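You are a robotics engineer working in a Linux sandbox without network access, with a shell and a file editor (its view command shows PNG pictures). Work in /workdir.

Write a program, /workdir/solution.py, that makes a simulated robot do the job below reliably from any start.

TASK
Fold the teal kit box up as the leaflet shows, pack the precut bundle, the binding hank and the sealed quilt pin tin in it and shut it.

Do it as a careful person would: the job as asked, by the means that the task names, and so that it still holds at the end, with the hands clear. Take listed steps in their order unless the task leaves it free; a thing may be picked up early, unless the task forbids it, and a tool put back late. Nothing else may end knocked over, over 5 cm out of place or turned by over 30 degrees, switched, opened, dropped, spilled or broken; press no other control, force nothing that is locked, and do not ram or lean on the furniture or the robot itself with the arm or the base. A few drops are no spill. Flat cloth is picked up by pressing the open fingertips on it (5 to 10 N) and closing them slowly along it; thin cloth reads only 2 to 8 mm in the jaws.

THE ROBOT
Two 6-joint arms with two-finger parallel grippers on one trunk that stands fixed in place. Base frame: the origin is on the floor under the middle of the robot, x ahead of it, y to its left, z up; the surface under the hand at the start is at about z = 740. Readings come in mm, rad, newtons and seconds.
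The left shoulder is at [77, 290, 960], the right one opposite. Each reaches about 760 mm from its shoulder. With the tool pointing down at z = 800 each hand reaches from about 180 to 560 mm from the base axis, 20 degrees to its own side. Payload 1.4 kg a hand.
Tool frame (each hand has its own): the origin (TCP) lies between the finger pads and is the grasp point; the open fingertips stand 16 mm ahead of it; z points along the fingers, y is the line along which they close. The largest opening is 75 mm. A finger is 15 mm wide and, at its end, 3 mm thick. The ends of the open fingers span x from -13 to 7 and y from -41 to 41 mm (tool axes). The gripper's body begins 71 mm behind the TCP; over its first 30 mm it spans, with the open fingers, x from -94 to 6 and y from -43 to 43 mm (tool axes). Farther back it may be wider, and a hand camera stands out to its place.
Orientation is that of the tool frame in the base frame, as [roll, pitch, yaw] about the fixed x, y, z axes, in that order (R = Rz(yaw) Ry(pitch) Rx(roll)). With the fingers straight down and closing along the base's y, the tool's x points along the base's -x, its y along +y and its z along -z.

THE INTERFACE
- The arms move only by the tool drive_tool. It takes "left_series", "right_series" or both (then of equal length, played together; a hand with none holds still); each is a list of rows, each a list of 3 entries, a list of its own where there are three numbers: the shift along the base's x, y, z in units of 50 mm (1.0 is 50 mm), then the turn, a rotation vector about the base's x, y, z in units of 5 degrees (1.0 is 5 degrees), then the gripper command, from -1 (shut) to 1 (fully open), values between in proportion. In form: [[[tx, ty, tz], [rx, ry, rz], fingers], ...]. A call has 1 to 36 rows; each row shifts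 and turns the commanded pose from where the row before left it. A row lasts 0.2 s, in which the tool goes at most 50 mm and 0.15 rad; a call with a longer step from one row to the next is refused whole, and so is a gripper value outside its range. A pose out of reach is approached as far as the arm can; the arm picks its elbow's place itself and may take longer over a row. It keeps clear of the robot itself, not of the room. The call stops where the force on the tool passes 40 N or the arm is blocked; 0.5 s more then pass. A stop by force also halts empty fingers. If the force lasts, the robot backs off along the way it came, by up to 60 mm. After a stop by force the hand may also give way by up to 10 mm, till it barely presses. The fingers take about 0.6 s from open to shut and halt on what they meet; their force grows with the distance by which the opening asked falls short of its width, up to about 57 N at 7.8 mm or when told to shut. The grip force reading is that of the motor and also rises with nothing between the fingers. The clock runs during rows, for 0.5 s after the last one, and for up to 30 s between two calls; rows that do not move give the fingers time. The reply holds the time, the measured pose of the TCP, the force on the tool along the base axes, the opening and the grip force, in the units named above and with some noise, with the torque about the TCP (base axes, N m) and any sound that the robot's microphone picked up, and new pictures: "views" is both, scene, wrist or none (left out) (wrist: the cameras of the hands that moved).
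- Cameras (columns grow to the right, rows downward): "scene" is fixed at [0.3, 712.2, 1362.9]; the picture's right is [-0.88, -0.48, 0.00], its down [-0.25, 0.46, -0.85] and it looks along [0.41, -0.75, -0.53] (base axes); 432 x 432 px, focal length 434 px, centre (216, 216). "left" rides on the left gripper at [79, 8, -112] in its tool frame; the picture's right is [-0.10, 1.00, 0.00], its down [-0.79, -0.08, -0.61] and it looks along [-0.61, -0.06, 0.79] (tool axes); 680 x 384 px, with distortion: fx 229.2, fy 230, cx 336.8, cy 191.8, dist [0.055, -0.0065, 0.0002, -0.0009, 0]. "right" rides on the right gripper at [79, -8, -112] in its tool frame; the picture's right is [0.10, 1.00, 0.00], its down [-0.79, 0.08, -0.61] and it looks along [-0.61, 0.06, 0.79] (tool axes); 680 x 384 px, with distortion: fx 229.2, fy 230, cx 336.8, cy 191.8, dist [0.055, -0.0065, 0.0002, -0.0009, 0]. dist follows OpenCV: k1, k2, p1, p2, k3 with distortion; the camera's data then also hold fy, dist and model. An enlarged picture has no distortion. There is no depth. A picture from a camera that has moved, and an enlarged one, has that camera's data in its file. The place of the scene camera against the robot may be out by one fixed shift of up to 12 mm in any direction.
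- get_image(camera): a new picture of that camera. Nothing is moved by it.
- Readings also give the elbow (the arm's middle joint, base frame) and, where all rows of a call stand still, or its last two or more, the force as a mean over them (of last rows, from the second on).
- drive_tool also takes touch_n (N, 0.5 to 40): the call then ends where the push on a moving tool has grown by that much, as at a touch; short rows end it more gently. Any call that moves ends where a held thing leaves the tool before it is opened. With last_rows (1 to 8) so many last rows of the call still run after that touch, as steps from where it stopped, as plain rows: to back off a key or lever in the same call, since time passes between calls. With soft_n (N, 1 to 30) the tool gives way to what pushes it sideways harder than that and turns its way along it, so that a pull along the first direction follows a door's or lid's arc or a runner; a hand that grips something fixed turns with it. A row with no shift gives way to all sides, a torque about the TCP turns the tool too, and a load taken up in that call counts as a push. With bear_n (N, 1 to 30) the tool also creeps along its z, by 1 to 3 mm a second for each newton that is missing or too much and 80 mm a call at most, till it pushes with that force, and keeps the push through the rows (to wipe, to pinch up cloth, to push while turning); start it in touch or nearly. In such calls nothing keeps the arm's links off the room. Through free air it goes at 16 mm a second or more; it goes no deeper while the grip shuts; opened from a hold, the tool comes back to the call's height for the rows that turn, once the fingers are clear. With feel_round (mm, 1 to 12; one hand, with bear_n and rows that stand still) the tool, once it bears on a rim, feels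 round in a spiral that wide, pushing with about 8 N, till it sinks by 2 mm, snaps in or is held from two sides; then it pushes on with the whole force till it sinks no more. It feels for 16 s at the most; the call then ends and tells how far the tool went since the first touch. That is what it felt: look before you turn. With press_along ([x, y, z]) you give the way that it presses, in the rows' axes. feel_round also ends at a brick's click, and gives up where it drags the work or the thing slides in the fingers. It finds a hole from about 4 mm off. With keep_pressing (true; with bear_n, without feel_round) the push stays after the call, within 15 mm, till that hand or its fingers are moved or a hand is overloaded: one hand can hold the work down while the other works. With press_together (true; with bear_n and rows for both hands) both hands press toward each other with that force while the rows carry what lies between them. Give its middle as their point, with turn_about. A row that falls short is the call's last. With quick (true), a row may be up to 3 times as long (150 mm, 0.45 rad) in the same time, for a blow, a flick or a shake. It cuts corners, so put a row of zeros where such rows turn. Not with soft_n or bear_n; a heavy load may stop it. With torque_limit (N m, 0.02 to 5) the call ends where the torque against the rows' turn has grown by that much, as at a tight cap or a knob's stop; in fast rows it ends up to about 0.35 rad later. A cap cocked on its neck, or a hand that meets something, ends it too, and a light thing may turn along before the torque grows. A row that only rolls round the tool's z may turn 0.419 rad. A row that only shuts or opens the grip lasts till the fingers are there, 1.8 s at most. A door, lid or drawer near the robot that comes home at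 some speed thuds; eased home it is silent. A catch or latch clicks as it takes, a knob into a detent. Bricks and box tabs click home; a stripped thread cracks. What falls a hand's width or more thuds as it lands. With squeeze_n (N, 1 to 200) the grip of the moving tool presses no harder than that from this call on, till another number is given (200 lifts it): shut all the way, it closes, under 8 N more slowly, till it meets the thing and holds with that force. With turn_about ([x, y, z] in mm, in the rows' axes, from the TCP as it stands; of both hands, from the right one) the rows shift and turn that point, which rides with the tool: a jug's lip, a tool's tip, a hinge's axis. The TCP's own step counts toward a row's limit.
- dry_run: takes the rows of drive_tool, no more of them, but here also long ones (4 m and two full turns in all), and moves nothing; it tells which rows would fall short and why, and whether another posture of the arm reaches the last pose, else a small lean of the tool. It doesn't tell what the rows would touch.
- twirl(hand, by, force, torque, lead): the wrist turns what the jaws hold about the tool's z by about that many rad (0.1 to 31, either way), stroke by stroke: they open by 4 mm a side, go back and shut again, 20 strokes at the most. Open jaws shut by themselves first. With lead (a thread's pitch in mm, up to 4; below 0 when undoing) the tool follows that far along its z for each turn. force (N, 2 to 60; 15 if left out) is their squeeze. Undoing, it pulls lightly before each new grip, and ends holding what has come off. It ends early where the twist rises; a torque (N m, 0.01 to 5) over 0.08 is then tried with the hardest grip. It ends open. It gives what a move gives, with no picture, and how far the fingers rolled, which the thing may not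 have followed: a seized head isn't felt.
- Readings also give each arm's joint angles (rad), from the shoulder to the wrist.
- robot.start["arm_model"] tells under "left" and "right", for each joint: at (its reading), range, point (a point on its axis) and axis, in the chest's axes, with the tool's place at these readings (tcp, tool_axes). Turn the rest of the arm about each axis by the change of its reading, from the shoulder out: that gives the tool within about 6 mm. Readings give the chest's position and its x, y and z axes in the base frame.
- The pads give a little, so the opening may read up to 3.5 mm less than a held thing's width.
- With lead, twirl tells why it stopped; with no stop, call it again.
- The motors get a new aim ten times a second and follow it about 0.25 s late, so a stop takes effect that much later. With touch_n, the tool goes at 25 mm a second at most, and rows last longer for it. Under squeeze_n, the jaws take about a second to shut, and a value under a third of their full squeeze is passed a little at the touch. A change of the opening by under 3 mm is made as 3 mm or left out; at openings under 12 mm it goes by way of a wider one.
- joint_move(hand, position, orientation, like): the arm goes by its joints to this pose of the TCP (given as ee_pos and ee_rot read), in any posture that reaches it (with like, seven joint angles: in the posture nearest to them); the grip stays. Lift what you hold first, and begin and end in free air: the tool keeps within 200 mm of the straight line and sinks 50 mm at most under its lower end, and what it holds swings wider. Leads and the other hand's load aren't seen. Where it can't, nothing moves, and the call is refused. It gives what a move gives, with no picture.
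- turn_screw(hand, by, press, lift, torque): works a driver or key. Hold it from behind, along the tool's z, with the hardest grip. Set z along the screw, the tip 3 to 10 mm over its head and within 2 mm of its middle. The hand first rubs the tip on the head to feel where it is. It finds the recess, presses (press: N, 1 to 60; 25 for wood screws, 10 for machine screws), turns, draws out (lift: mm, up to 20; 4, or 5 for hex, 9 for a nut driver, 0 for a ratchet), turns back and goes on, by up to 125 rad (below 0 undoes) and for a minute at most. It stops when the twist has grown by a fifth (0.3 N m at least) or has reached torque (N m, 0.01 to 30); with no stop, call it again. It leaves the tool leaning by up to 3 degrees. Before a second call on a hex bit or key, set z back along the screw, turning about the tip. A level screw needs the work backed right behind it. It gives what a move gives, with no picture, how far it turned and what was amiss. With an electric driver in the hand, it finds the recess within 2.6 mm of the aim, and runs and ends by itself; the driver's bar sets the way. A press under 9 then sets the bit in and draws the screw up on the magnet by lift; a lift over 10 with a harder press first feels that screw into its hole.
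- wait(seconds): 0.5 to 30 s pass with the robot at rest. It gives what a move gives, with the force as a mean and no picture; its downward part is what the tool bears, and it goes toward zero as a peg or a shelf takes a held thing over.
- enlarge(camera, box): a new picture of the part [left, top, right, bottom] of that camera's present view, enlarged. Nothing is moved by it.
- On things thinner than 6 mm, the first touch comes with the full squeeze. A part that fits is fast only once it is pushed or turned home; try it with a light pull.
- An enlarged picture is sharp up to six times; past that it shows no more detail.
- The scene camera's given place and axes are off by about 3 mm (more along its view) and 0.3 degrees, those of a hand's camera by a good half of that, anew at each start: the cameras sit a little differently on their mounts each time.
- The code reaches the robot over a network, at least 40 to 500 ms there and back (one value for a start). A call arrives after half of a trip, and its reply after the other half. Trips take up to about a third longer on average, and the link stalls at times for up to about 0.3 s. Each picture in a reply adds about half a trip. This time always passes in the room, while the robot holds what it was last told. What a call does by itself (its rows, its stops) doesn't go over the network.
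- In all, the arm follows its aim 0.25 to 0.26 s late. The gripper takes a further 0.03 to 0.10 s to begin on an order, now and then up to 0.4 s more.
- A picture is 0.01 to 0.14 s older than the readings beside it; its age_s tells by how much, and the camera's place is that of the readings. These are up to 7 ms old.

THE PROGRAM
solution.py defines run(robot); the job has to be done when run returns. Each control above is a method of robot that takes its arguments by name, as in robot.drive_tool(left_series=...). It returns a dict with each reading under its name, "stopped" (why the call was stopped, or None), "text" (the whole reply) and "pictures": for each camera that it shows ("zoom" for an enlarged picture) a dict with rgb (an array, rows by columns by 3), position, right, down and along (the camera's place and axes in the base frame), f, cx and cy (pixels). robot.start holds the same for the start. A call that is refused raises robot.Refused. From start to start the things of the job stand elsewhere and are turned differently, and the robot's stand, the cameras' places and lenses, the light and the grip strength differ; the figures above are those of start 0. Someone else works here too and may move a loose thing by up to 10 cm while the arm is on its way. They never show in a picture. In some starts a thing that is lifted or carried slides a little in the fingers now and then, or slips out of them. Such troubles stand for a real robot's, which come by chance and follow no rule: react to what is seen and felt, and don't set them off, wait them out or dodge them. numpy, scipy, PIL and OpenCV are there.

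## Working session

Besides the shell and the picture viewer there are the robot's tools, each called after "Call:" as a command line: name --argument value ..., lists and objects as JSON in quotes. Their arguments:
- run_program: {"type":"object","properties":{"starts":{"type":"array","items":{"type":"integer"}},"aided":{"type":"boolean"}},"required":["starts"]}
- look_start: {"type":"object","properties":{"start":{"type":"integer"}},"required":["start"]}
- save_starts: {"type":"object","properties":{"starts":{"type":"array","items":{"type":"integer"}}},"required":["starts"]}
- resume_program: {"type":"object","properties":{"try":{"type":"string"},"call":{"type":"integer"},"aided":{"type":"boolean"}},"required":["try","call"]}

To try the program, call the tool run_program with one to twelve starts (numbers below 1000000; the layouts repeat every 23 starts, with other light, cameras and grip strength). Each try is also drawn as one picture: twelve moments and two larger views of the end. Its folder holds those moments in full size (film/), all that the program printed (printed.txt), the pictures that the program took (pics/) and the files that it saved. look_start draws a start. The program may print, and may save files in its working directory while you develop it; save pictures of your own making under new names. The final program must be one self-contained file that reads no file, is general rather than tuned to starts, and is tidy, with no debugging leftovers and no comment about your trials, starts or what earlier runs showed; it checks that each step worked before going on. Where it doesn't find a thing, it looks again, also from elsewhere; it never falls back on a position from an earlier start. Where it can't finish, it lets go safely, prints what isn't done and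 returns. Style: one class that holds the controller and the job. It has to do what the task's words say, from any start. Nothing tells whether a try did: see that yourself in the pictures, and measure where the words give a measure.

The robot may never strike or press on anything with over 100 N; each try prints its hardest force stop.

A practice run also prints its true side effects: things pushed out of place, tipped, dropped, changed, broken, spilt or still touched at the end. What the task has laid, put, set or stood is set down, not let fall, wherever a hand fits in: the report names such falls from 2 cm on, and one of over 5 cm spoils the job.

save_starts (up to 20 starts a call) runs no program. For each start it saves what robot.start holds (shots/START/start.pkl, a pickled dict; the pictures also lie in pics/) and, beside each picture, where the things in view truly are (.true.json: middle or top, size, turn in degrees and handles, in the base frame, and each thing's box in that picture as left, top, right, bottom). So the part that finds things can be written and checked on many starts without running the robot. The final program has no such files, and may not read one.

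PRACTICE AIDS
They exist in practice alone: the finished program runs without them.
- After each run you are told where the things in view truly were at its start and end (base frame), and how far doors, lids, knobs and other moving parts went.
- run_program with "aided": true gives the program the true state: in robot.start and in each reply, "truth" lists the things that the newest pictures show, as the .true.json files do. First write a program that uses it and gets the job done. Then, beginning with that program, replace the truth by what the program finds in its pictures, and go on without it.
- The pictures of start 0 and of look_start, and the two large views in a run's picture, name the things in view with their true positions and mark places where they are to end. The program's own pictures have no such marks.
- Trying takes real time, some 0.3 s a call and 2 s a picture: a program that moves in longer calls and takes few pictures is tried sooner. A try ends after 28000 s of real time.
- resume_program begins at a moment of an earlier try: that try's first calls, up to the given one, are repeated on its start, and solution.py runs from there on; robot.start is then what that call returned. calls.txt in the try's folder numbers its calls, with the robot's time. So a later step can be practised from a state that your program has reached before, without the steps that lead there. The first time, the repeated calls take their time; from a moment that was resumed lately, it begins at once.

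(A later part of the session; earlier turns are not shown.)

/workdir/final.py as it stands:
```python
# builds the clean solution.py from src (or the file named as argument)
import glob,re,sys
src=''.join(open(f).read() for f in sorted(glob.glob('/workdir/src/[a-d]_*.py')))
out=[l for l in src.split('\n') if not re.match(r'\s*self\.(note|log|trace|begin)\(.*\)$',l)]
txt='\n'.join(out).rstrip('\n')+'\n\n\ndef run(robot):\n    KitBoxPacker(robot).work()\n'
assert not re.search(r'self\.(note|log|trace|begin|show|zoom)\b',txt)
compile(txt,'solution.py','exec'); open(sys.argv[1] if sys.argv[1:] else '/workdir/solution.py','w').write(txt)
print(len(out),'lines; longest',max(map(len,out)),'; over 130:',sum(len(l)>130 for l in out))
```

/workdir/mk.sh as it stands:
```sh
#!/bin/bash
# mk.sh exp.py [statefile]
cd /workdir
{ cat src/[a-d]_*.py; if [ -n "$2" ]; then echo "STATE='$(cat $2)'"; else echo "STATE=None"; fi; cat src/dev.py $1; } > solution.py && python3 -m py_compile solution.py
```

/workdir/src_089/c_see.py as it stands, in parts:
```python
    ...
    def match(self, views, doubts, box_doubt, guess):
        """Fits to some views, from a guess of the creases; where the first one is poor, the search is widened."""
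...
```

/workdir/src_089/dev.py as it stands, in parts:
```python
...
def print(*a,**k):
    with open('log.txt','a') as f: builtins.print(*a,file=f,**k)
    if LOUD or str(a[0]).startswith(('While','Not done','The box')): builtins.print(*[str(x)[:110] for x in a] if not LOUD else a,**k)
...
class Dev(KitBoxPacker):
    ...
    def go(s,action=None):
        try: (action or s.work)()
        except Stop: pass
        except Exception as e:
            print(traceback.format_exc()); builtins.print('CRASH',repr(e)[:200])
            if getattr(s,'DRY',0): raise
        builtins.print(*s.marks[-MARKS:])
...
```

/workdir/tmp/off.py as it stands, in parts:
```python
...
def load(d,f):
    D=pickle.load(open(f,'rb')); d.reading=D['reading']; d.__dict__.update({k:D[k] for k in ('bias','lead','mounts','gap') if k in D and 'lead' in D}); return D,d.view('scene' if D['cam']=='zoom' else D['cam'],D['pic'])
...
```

```bash
cd /workdir; python3 final.py /tmp/chk.py && cmp /tmp/chk.py solution.py && echo same; ls runs/089_start26 runs/089_start26/film; ls runs/089_start26/pics | wc -l; head -5 runs/089_start26/calls.txt; grep -n -i "stop\|force" runs/089_start26/calls.txt | cut -c1-220 | head; cat mont.py
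```

```text
1764 lines; longest 130 ; over 130: 0
same
runs/089_start26:
calls.txt
film
film.png
pics
printed.txt
solution.py

runs/089_start26/film:
00_0s.png
01_41s.png
02_80s.png
03_149s.png
04_237s.png
05_372s.png
06_517s.png
07_713s.png
08_884s.png
09_1089s.png
10_1272s.png
11_1508s.png
194
1 3.2 s drive_tool
2 6.5 s drive_tool
3 6.8 s get_image
4 7.4 s get_image
5 7.9 s get_image
import sys,glob
from PIL import Image, ImageDraw
# usage: mont.py cols width pattern...
cols=int(sys.argv[1]);w=int(sys.argv[2]);fs=[]
for p in sys.argv[3:]: fs+=sorted(glob.glob(p))
ims=[Image.open(f).convert('RGB') for f in fs]; ims=[i.resize((w,int(i.height*w/i.width)),Image.LANCZOS) for i in ims]
hs=[max(i.height for i in ims[k:k+cols]) for k in range(0,len(ims),cols)]
W=Image.new('RGB',(cols*w,sum(hs)))
for k,(f,i) in enumerate(zip(fs,ims)):
    ImageDraw.Draw(i).text((3,3),f.split('/')[-1][:-4],fill=(255,0,0),font_size=14); W.paste(i,((k%cols)*w,sum(hs[:k//cols])))
W.save('/workdir/tmp/a.png');print(W.size)
```

View /workdir/runs/089_start26/film.png

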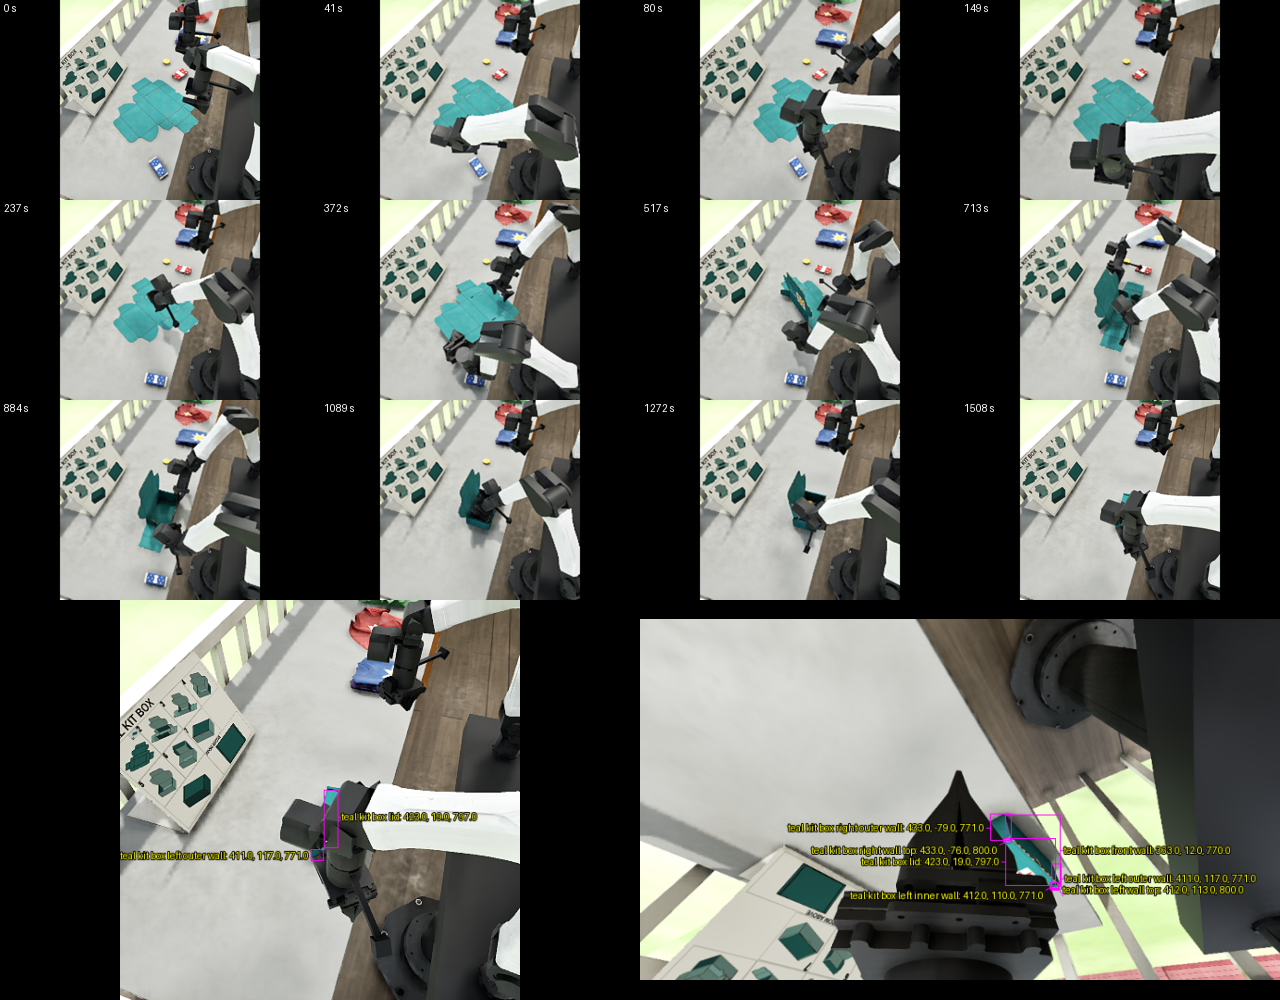

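```bash
cd /workdir && ls runs/089_start26/pics | tail -30 | tr '\n' ' '; cat runs/089_start26/pics/$(ls runs/089_start26/pics | grep json | tail -1) | head -c 600; echo; cat > tmp/inside.py <<'EOF'
import sys,glob,json,numpy as np,cv2
from PIL import Image,ImageDraw
run=sys.argv[1]; tiles=[]; ends=[]
def crop(f,p,half):
    j=json.load(open(f[:-4]+'.json')); im=Image.open(f).convert('RGB'); d=np.array(p)-j['position']; z=d@j['along']
    u=np.array([j['cx'],j['cy']])+j['f']*np.array([d@j['right'],d@j['down']])/z; k=half*j['f']/z
    return im.crop([int(v) for v in (u[0]-k,u[1]-k,u[0]+k,u[1]+k)]).resize((260,260),Image.LANCZOS)
for d in sorted(glob.glob(f'runs/{run}_start*')):
    fs=[f for f in sorted(glob.glob(d+'/pics/*.png')) if 'scene' not in f]; best=None
    for f in fs[-22:]:
        a=np.array(crop(f,(440,0,765),130)).astype(float); r,g,b=np.moveaxis(a,-1,0)
        n=min(((r-np.maximum(g,b))/(r+14)>.35).sum(),((b-np.maximum(r,g))/(b+14)>.25).sum(),((np.minimum(r,g)-b)/(g+14)>.35).sum())
        if n>250: best=f
    for lst,f,p in ((tiles,best,(440,0,765)),(ends,fs[-1],(415,18,780))):
        t=crop(f,p,150) if f else Image.new('RGB',(260,260)); ImageDraw.Draw(t).text((3,3),d[-2:]+' '+(f or '').split('/')[-1][:-4],fill=(255,0,255),font_size=15); lst.append(t)
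W=Image.new('RGB',(6*260,4*260))
for k,t in enumerate(tiles+ends): W.paste(t,(k%6*260,k//6*260))
W.save('tmp/a.png')
EOF
python3 tmp/inside.py 089
```

```text
608_right.json 608_right.png 609_right.json 609_right.png 612_right.json 612_right.png 621_left.json 621_left.png 647_left.json 647_left.png 653_left.json 653_left.png 655_left.json 655_left.png 664_right.json 664_right.png 687_right.json 687_right.png 692_right.json 692_right.png 707_left.json 707_left.png 709_right.json 709_right.png 726_left.json 726_left.png 750_left.json 750_left.png 754_right.json 754_right.png {"position": [362.2, -185.7, 1001.2], "right": [-0.6278, 0.5652, 0.5352], "down": [0.6705, 0.0434, 0.7407], "along": [0.3954, 0.8238, -0.4061], "f": 229.2, "cx": 336.8, "cy": 191.8, "fy": 230.0, "dist": [0.055, -0.0065, 0.0002, -0.0009, 0], "model": "radial", "age_s": 0.041}Traceback (most recent call last):
  File "/workdir/tmp/inside.py", line 11, in <module>
    a=np.array(crop(f,(440,0,765),130)).astype(float); r,g,b=np.moveaxis(a,-1,0)
               ~~~~^^^^^^^^^^^^^^^^^^^
  File "/workdir/tmp/inside.py", line 7, in crop
    return im.crop([int(v) for v in (u[0]-k,u[1]-k,u[0]+k,u[1]+k)]).resize((260,260),Image.LANCZOS)
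           ~~~~~~~^^^^^^^^^^^^^^^^^^^^^^^^^^^^^^^^^^^^^^^^^^^^^^^^^
    raise ValueError(msg)
ValueError: Coordinate 'right' is less than 'left'
```

View /workdir/tmp/a.png

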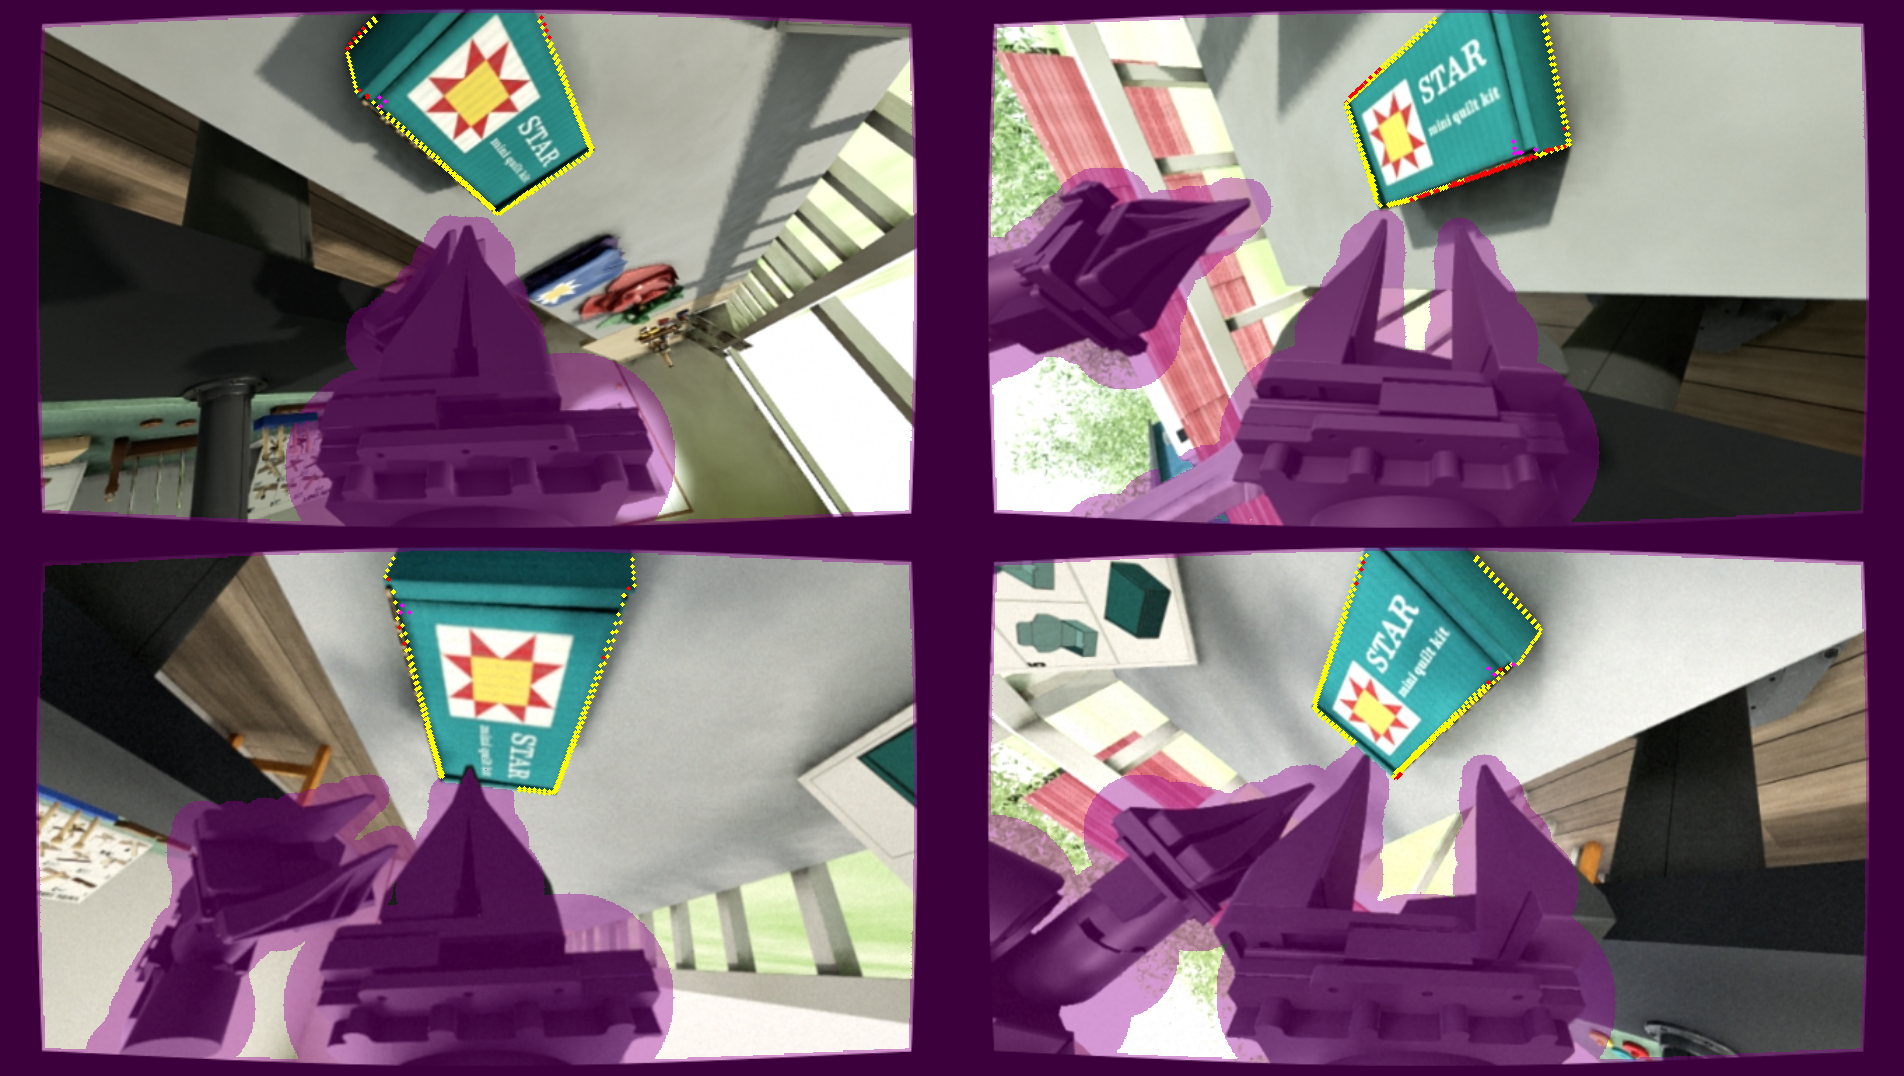

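```bash
cd /workdir && rm tmp/a.png && sed -i "s|    u=np.array(\[j\['cx'\]|    if z<80: return Image.new('RGB',(260,260))\n    u=np.array([j['cx']|" tmp/inside.py && python3 tmp/inside.py 089 && ls -la tmp/a.png
```

```text
-rw-r--r-- 1 agent agent 2014151 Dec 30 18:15 tmp/a.png
```

View /workdir/tmp/a.png

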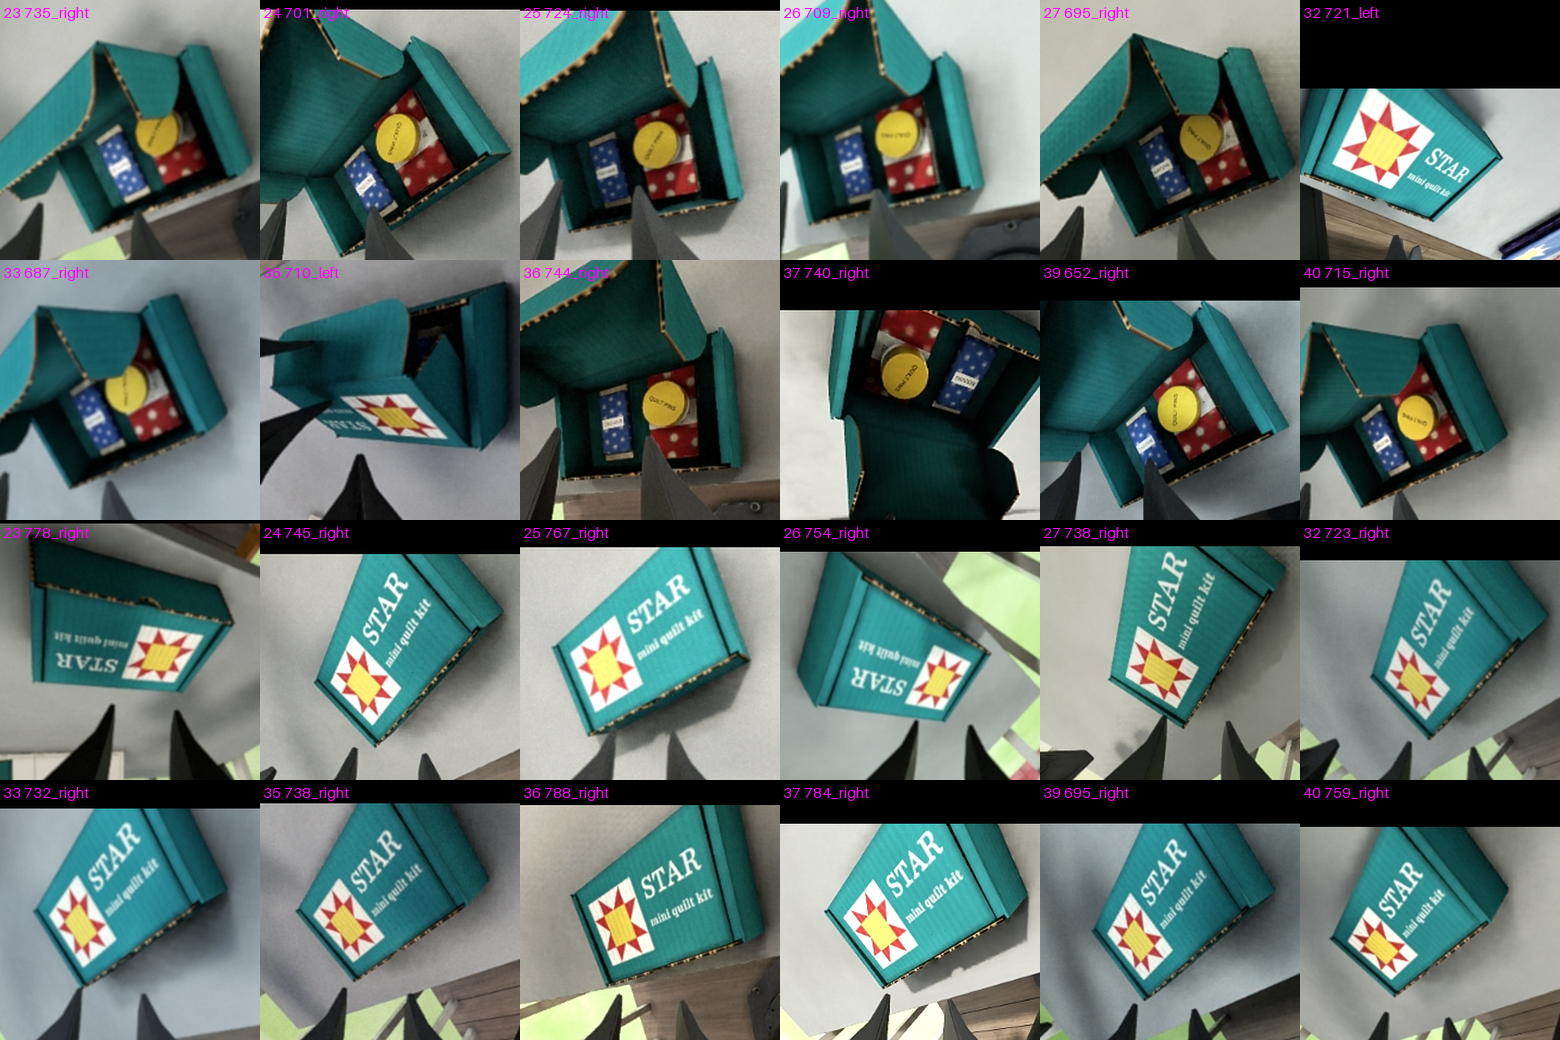

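```bash
cd /workdir && for s in 32 35; do ls runs/089_start$s/pics/*.png | tail -13 | head -9 | tr '\n' ' '; echo; done; python3 mont.py 3 520 $(ls runs/089_start32/pics/*.png | tail -11 | head -6) $(ls runs/089_start35/pics/*.png | tail -11 | head -6); python3 - <<'EOF'
import re,glob
for s in (26,24):
    L=[l.split() for l in open(f'runs/089_start{s}/calls.txt')]
    print(s,len(L),[(l[0],l[1]) for l in L if 'joint_move' in l], {tuple(l[3:]) for l in L})
EOF
cat runs/089_start26/printed.txt
```

```text
runs/089_start32/pics/584_right.png runs/089_start32/pics/586_right.png runs/089_start32/pics/595_left.png runs/089_start32/pics/620_left.png runs/089_start32/pics/626_left.png runs/089_start32/pics/633_right.png runs/089_start32/pics/657_right.png runs/089_start32/pics/661_right.png runs/089_start32/pics/678_left.png 
runs/089_start35/pics/597_right.png runs/089_start35/pics/600_right.png runs/089_start35/pics/609_left.png runs/089_start35/pics/633_left.png runs/089_start35/pics/639_left.png runs/089_start35/pics/648_right.png runs/089_start35/pics/671_right.png runs/089_start35/pics/676_right.png runs/089_start35/pics/692_left.png 
(1560, 1172)
26 698 [('9', '19.5'), ('12', '25.8'), ('27', '57.9'), ('39', '92.3'), ('78', '185.5'), ('87', '200.7'), ('232', '535.1'), ('367', '791.5'), ('375', '813.6'), ('531', '1123.2'), ('575', '1222.0')] {('drive_tool',), ('get_image',), ('joint_move',)}
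24 691 [('9', '21.2'), ('75', '180.8'), ('623', '1304.2'), ('672', '1414.3'), ('683', '1439.6')] {('drive_tool',), ('get_image',), ('joint_move',)}
The box is folded, packed and shut.
```

View /workdir/tmp/a.png

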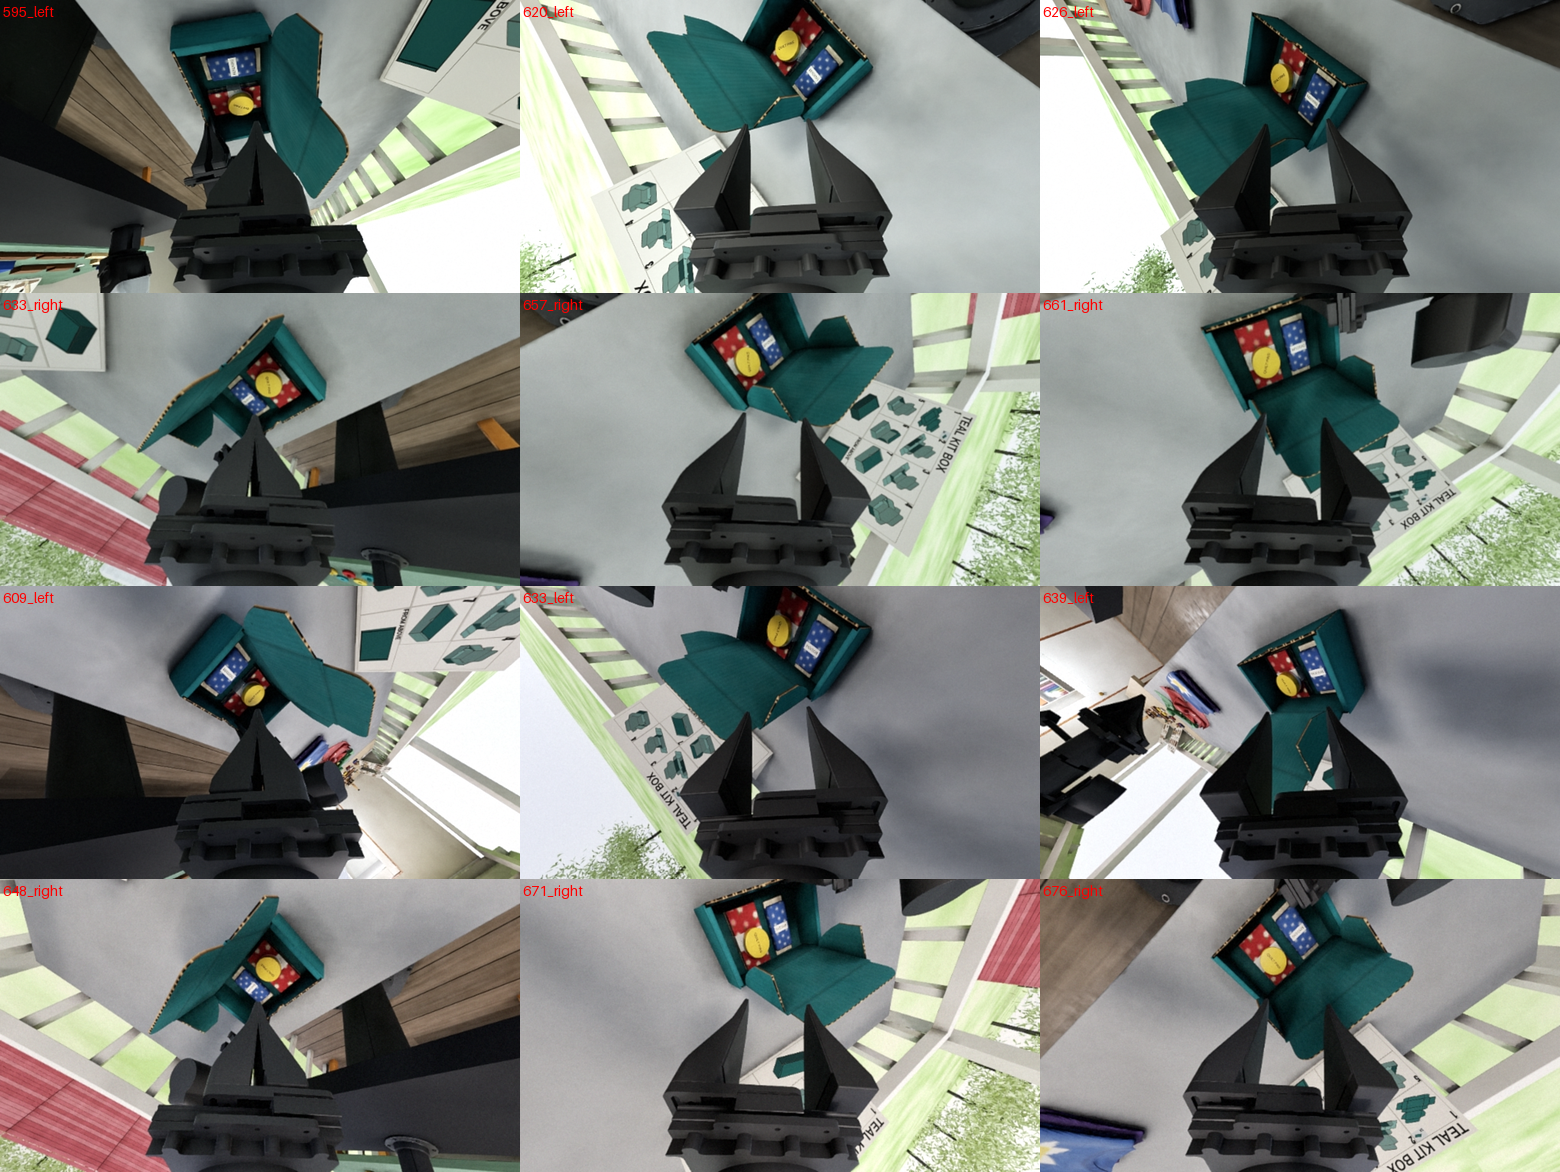

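```bash
cd /workdir && python3 - <<'EOF'
import glob
def seq(s):
    L=[l.split() for l in open(f'runs/089_start{s}/calls.txt')]
    return [(int(l[0]),float(l[1]),l[3]) for l in L]
L=seq(26); prev=0; out=[]
for n,t,k in L:
    if 322<=n<=378: out.append(f'{n}{k[0]}:{t-prev:.1f}')
    prev=t
print(' '.join(out))
EOF
ls runs/089_start26/pics/*.png | awk -F/ '{print $NF}' | awk -F_ '$1>330 && $1<420' | tr '\n' ' '; echo; grep -h -A12 "roll the right wall" runs/088_start5/log.txt | head -5; grep -n ">>.*force" runs/08[68]_start*/log.txt | cut -c1-230 | head -20
```

```text
322d:1.1 323d:1.0 324d:1.1 325d:1.1 326d:1.0 327d:1.5 328d:1.6 329d:1.7 330d:6.4 331d:1.4 332d:1.1 333d:1.1 334d:1.6 335d:2.3 336d:1.3 337d:1.4 338d:1.5 339d:1.8 340d:1.4 341d:1.3 342d:1.2 343d:1.0 344d:1.3 345d:1.2 346d:1.3 347d:2.0 348d:1.4 349d:1.5 350d:1.3 351d:1.8 352d:1.2 353d:1.3 354d:1.7 355d:1.2 356d:1.5 357d:1.8 358d:1.7 359d:1.1 360d:1.4 361d:1.8 362d:1.6 363d:1.5 364d:1.9 365d:2.1 366d:5.9 367j:1.0 368g:0.4 369d:9.7 370g:0.3 371d:2.6 372d:1.4 373d:1.9 374d:4.7 375j:1.1 376d:3.6 377g:0.3 378d:3.9
340_right.png 365_right.png 419_right.png 
===== roll the right wall @406 t=768 p88
    [84. 76. 40.] e [-1.1 -3.2 -7.6] F1.5+0.0 [0. 0. 0.] [-47. -63.  28.]
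    [84. 68. 43.] e [-1.3  1.  -1.9] F1.5+-0.1 [1. 2. 5.] [-48. -63.  27.]
    [84. 58. 43.] e [0.2 5.3 1.2] F1.5+0.1 [2. 2. 6.] [-48. -64.  28.]
    [84. 58. 43.] e [ 1.6  2.4 -0.5] F1.5+0.9 [2. 2. 6.] [-47. -65.  28.]
runs/086_start10/log.txt:32:  >> ['stopped in row 4 (right hand): the force on the tool passed its limit at 40 N (the readings are from after the stop); the commanded pose is now the measured one']
runs/086_start2/log.txt:25:  >> ['stopped in row 1 (left hand): the force on the tool passed its limit at 40 N (the readings are from after the stop); the commanded pose is now the measured one']
runs/088_start2/log.txt:60:  >> ['stopped in row 4 (right hand): the force on the tool passed its limit at 40 N (the readings are from after the stop); the commanded pose is now the measured one']
runs/088_start5/log.txt:156:  >> ['stopped in row 1 (left hand): the force on the tool passed its limit at 40 N (the readings are from after the stop); the commanded pose is now the measured one']
runs/088_start7/log.txt:21:  >> ['stopped in row 4 (right hand): the force on the tool passed its limit at 40 N (the readings are from after the stop); the commanded pose is now the measured one']
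```

```bash
cd /workdir && grep -h "^press" runs/088_start*/log.txt | cut -c1-130 | awk 'NR<=24'; python3 - <<'EOF'
import re,glob,numpy as np
R={}
for f in glob.glob('runs/088_start*/log.txt'):
    for l in open(f):
        m=re.match(r'press \[(.*?)\] (\w) .*F=\[(.*?)\] w=(.*)',l)
        if m:
            r=np.linalg.norm(eval('['+m[1]+']')); F=round(-float(m[3].split()[2])); R.setdefault((m[2],F,float(m[4])>20),[]).append(r)
for k in sorted(R): print(k,len(R[k]),np.round([np.mean(R[k]),max(R[k])]))
EOF
cat src/e1.py src/e3.py src/e4.py
```

```text
press [-6.9, -3.3, 13.4] r p=[93. 16. 20.] err=[-1.3 -1.9  3.2] F=[-0.   1.8 -6. ] w=8.6
press [-10.4, -1.2, 22.2] r p=[92. 15. 19.] err=[-3.  -3.1  6.4] F=[ -0.    3.6 -12. ] w=8.6
press [-12.8, -2.3, 27.4] r p=[93. 13. 14.] err=[-1.7 -5.   5.7] F=[  0.    5.4 -18. ] w=8.6
press [-12.9, -1.3, 27.6] r p=[91. 18. 14.] err=[-3.8  0.3  9.6] F=[ -0.    7.2 -24. ] w=8.8
press [-1.7, 1.1, 4.1] r p=[93. 28. 19.] err=[-1.6 -1.4 -0.8] F=[-0.   0.3 -1. ] w=29.9
press [-6.1, 3.6, 13.5] l p=[-94.  18.  23.] err=[ 1.  -0.4  5.9] F=[-0.   1.8 -6. ] w=8.8
press [-11.3, 2.6, 23.5] l p=[-94.  17.  21.] err=[ 0.3 -1.3  8.2] F=[ -0.    3.6 -12. ] w=8.8
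press [-14.9, 4.2, 29.3] l p=[-95.  14.  16.] err=[-0.7 -3.6  7.3] F=[ -0.    5.4 -18. ] w=8.8
press [-12.1, 3.7, 31.0] l p=[-95.  17.  15.] err=[-0.6 -1.2 10.6] F=[ -0.    7.2 -24. ] w=9.2
press [-0.3, 0.5, 5.6] l p=[-93.  28.  21.] err=[ 1.9 -1.1  0.7] F=[-0.   0.3 -1. ] w=29.9
press [-5.2, -0.2, 17.2] l p=[-92.  28.  18.] err=[ 2.2 -0.9  3.5] F=[-0.   2.7 -9. ] w=29.9
press [-12.4, 3.4, 28.8] l p=[-91.  28.  18.] err=[ 3.5 -1.   9.3] F=[ -0.    5.4 -18. ] w=30.1
press [-3.8, -2.9, 12.8] r p=[90. 17. 20.] err=[-4.  -1.1  3.6] F=[ 0.   1.8 -6. ] w=8.8
press [-10.7, 0.7, 22.9] r p=[90. 16. 20.] err=[-5.  -2.2  7. ] F=[  0.    3.6 -12. ] w=8.6
press [-12.5, -0.2, 27.8] r p=[90. 14. 15.] err=[-4.1 -4.   6.7] F=[ -0.    5.4 -18. ] w=8.6
press [-13.2, -1.0, 28.4] r p=[89. 18. 14.] err=[-5.  -0.4  9.6] F=[  0.    7.2 -24. ] w=8.8
press [-2.6, 1.7, 6.6] r p=[92. 27. 20.] err=[-2.2 -1.7 -0.2] F=[-0.   0.3 -1. ] w=29.6
press [-4.0, 0.0, 17.4] r p=[92. 29. 19.] err=[-2.7 -0.5  4.2] F=[-0.   2.7 -9. ] w=29.8
press [-4.5, 2.9, 13.9] l p=[-94.  18.  22.] err=[0.2 0.4 5.5] F=[ 0.   1.8 -6. ] w=8.8
press [-8.9, 2.1, 21.4] l p=[-94.  18.  20.] err=[ 0.1 -0.5  7.4] F=[  0.    3.6 -12. ] w=8.8
press [-11.4, 3.9, 28.0] l p=[-95.  16.  15.] err=[-1.  -2.5  6.6] F=[ -0.    5.4 -18. ] w=8.8
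press [-16.1, 3.2, 32.9] l p=[-96.  16.  14.] err=[-1.2 -2.1  9.4] F=[  0.    7.2 -24. ] w=8.8
press [-0.7, -0.4, 6.3] l p=[-93.  27.  21.] err=[ 1.5 -2.   0.7] F=[ 0.   0.3 -1. ] w=29.8
press [-5.9, 0.0, 17.2] l p=[-92.  26.  17.] err=[ 2.9 -3.   2.5] F=[-0.   2.7 -9. ] w=29.8
('l', 1, True) 14 [6. 8.]
('l', 6, False) 14 [14. 17.]
('l', 9, True) 10 [19. 26.]
('l', 12, False) 14 [26. 29.]
('l', 18, False) 14 [32. 34.]
('l', 18, True) 10 [31. 37.]
('l', 24, False) 13 [33. 37.]
('r', 1, True) 13 [6. 9.]
('r', 6, False) 13 [15. 17.]
('r', 9, True) 8 [18. 21.]
('r', 12, False) 13 [25. 29.]
('r', 18, False) 13 [32. 35.]
('r', 18, True) 7 [29. 32.]
('r', 24, False) 11 [34. 38.]
def run(robot):
    Dev(robot).go()
def run(robot):
    global TRACE
    TRACE=False
    chain(Aided(robot),'rock','front')
def run(robot):
    global LOUD,TRACE
    TRACE=2
    Dev(robot).go()
```

```bash
cd /workdir && cp solution.py solution_089.py && cat > src/e6.py <<'EOF'
def run(robot):
    global ZOOM,UNTIL
    ZOOM=False; UNTIL='left back ear'
    Dev(robot).go()
EOF
./mk.sh src/e6.py && echo built
```

```text
built
```

Call:
run_program --starts '[26]' --aided true

```text
start 26: the program ran to its end; ended at 820 s after 393 calls; force stops 1, the hardest at 53 N; side effects: kit box front is still touched; picture: runs/090_start26/film.png
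truly, at the start (base frame, mm): teal kit box middle [492.0, -56.0, 741.0], turned -29.0 degrees; precut bundle middle [455.0, -296.0, 749.0], turned -27.0 degrees; teal kit box inside top [494.0, -52.0, 743.0], turned -29.0 degrees; binding hank middle [398.0, 295.0, 748.0], turned 54.0 degrees; sealed quilt pin tin middle [573.0, -385.0, 748.0], turned 86.0 degrees; teal kit box left inner wall middle [324.0, 37.0, 741.0], turned to -0.0 degrees (shut 90.0, open 0.0); teal kit box left wall top middle [352.0, 21.0, 741.0], turned to -0.0 degrees (shut 90.0, open 0.0); teal kit box left outer wall middle [380.0, 6.0, 741.0], turned to -0.0 degrees (shut 90.0, open 0.0); teal kit box front wall middle [450.0, -132.0, 741.0], turned to 0.0 degrees (shut 90.0, open 0.0); teal kit box left front ear middle [344.0, -73.0, 741.0], turned to -0.0 degrees (shut 90.0, open 0.0); teal kit box left back ear middle [428.0, 79.0, 741.0], turned to 0.0 degrees (shut 90.0, open 0.0); teal kit box right front ear middle [557.0, -190.0, 741.0], turned to -0.0 degrees (shut 90.0, open 0.0); teal kit box left lid wing middle [482.0, 151.0, 741.0], turned to 0.0 degrees (shut 90.0, open 0.0); teal kit box right outer wall middle [604.0, -117.0, 741.0], turned to -0.0 degrees (shut 90.0, open 0.0); teal kit box back wall middle [535.0, 22.0, 741.0], turned to -0.0 degrees (shut 90.0, open 0.0); teal kit box right wall top middle [632.0, -133.0, 741.0], turned to 0.0 degrees (shut 90.0, open 0.0)
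truly, at the end (base frame, mm): teal kit box middle [463.0, 4.0, 742.0], turned -88.0 degrees; precut bundle middle [441.0, -345.0, 749.0], turned -97.0 degrees; teal kit box inside top [467.0, 4.0, 744.0], turned -88.0 degrees; binding hank middle [389.0, 346.0, 748.0], turned 98.0 degrees; sealed quilt pin tin middle [573.0, -385.0, 748.0], turned 86.0 degrees; teal kit box front wall middle [403.0, 2.0, 770.0], turned to 87.8 degrees (shut 90.0, open 0.0); teal kit box left front ear middle [395.0, 123.0, 769.0], turned to -10.1 degrees (shut 90.0, open 0.0); teal kit box left outer wall middle [460.0, 131.0, 743.0], turned to 0.7 degrees (shut 90.0, open 0.0); teal kit box left wall top middle [459.0, 164.0, 743.0], turned to 0.7 degrees (shut 90.0, open 0.0); teal kit box right wall top middle [465.0, -92.0, 800.0], turned to 90.2 degrees (shut 90.0, open 0.0); teal kit box back wall middle [523.0, 5.0, 773.0], turned to 88.1 degrees (shut 90.0, open 0.0); teal kit box right lid wing middle [538.0, -103.0, 859.0], turned to -1.4 degrees (shut 90.0, open 0.0); teal kit box left back ear middle [535.0, 122.0, 771.0], turned to -37.0 degrees (shut 90.0, open 0.0); teal kit box right front ear middle [431.0, -92.0, 771.0], turned to 89.5 degrees (shut 90.0, open 0.0); teal kit box left inner wall middle [458.0, 195.0, 744.0], turned to 0.5 degrees (shut 90.0, open 0.0); teal kit box lid middle [535.0, 6.0, 858.0], turned to -10.6 degrees (shut 90.0, open 0.0)
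truly, parts that move: teal kit box left inner wall turns from 90 (shut) to 0 (open) degrees: -0 at the start, -0 to 0.5 on the way, 0.5 at the end; teal kit box left wall top turns from 90 (shut) to 0 (open) degrees: -0 at the start, -0 to 0.7 on the way, 0.7 at the end; teal kit box left outer wall turns from 90 (shut) to 0 (open) degrees: -0 at the start, -1.6 to 2.3 on the way, 0.7 at the end; teal kit box front wall turns from 90 (shut) to 0 (open) degrees: 0 at the start, -2.2 to 146.3 on the way, 87.8 at the end; teal kit box left front ear turns from 90 (shut) to 0 (open) degrees: -0 at the start, -26.4 to 0.3 on the way, -10.1 at the end; teal kit box left back ear turns from 90 (shut) to 0 (open) degrees: 0 at the start, -77.1 to 7.1 on the way, -37 at the end; teal kit box right front ear turns from 90 (shut) to 0 (open) degrees: -0 at the start, -26.4 to 160.9 on the way, 89.5 at the end; teal kit box left lid wing turns from 90 (shut) to 0 (open) degrees: 0 at the start, -1.1 to 6.4 on the way, -0.9 at the end
flbei@393
```

```bash
cd /workdir && cp solution_089.py solution.py; grep -n ">>" runs/090_start26/log.txt | cut -c1-200; sed -n '/===== roll the right wall/,$p' runs/090_start26/log.txt | cut -c1-190
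```

```text
221:  >> ['heard: click, click', 'stopped in row 2 (right hand): the force on the tool passed its limit at 53 N (the readings are from after the stop); the commanded pose is now the measured one']
===== roll the right wall @341 t=732 p59
    [84. 77. 39.] e [ 0.1 -2.8 -2.5] F1.5+0.0 [0. 0. 0.] [-46. -64.  27.]
    [84. 68. 43.] e [ 0.2  3.5 -1.4] F1.5+-0.3 [-0.  1.  2.] [-46. -64.  27.]
    [84. 58. 43.] e [0.9 6.2 1.6] F1.5+0.3 [-0.  1.  3.] [-45. -64.  27.]
    [84. 58. 43.] e [ 1.4  3.1 -0.3] F1.5+1.3 [0. 1. 3.] [-45. -64.  27.]
    [84. 58. 43.] e [ 1.7  1.8 -0.8] F1.5+1.5 [-0.  1.  4.] [-46. -65.  27.]
upright r p=[86. 60. 43.] err=[ 2.1  1.2 -4.4] F=[ 0.  -3.  -0.4] w=0.0
free r p=[125.  70.  59.] err=[ 0.2 -2.3 -3.3] F=[0. 0. 0.] w=0.0
down r p=[200.   1.   5.] err=[-2.5 -2.2 -0.9] F=[-1. -0.  0.] w=0.0
    [203.   3.  25.] e [0.  2.9 3.7] F1.0+0.0 [0. 0. 0.] [-47. -63.  26.]
    [194.   3.  50.] e [0.1 2.3 0.8] F1.1+-0.6 [-1. -1. -0.] [-48. -64.  26.]
    [180.   3.  66.] e [1.5 2.7 1.3] F1.2+-0.8 [-1. -2. -0.] [-47. -64.  26.]
    [165.   3.  73.] e [-0.5  0.6  2.4] F1.3+-0.7 [-2. -4. -1.] [-47. -64.  26.]
    [147.   3.  73.] e [-1.8 -1.6  1.9] F1.5+-1.0 [-2. -4. -2.] [-47. -64.  26.]
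    [125.   3.  75.] e [-2.4 -3.6 -2.6] F1.8+-1.4 [-2. -3. -2.] [-47. -63.  27.]
up r p=[124.   1.  73.] err=[ 1.   1.3 -0.1] F=[-0.4  0.   0. ] w=72.0
    [112.   3.  76.] e [-5.1 -7.5 -3.4] F2.5+0.0 [0. 0. 0.] [-46. -63.  26.]
    [100.   3.  73.] e [-0.5 -3.1 -1.4] F2.8+-1.4 [-1.  2.  3.] [-46. -63.  27.]
    [89.  3. 66.] e [ 0.2 -2.6 -2.3] F3.5+-1.7 [-1.  3.  3.] [-46. -63.  27.]
    [78.  6. 58.] e [-0.8  2.2  6.9] F3.4+-2.1 [-1.  4.  4.] [-46. -63.  26.]
    [76. 10. 47.] e [-1.9  3.   1.6] F3.6+-1.0 [-1.  6.  4.] [-46. -62.  27.]
low r p=[85. 15. 18.] err=[-2.2 -3.5 -3.8] F=[-0.5 -0.  -0.5] w=31.1
pinch r p=[95. 16. 21.] err=[ 1.8 -2.2 -2.7] F=[0.  0.  2.5] w=8.7
press [-5.6, -2.9, 12.8] r p=[94. 14. 17.] err=[-0.6 -4.   0.2] F=[ 0.   1.8 -6. ] w=8.7
press [-12.3, -2.8, 23.3] r p=[93. 13. 15.] err=[-1.4 -5.3  2.2] F=[  0.    3.6 -12. ] w=8.7
press [-13.0, -2.0, 26.9] r p=[94. 11. 10.] err=[-0.6 -7.4  1.6] F=[ -0.    5.4 -18. ] w=8.7
  >> ['heard: click, click', 'stopped in row 2 (right hand): the force on the tool passed its limit at 53 N (the readings are from after the stop); the commanded pose is now the measured one
press [0.9, -0.2, 2.3] r p=[93. 20. 12.] err=[-1.  -0.1  0.9] F=[0. 0. 0.] w=9.4
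press [-1.7, -0.4, 6.6] r p=[91. 27. 17.] err=[-3.3 -1.8 -2.8] F=[ 0.   0.3 -1. ] w=30.4
press [-5.7, -0.1, 19.1] r p=[91. 26. 15.] err=[-3.7 -2.9 -0. ] F=[-0.   2.7 -9. ] w=30.4
press [-12.3, -2.2, 29.4] r p=[89. 26. 13.] err=[-5.4 -3.3  4.4] F=[ -0.    5.4 -18. ] w=30.6
resync right [ -5.3 -19.8 -42.9  40.9  -0.4  21.1]
       right [ -5.3 -19.8 -16.9  21.9  -0.4  10.1]
  seen 171/211 170/209 [1.7 1.8 0.4 0.7 4. ] []
look p60 [461.    2.3 -88.5] [-2.  -1.7 -0.5] lid=-5/-11 lbe=-32/-37 rfe=83/90 rbe=83/90 ro=89/90 rt=81/90 ri=102/89
===== fold the left back ear in @393 t=820 p60
```

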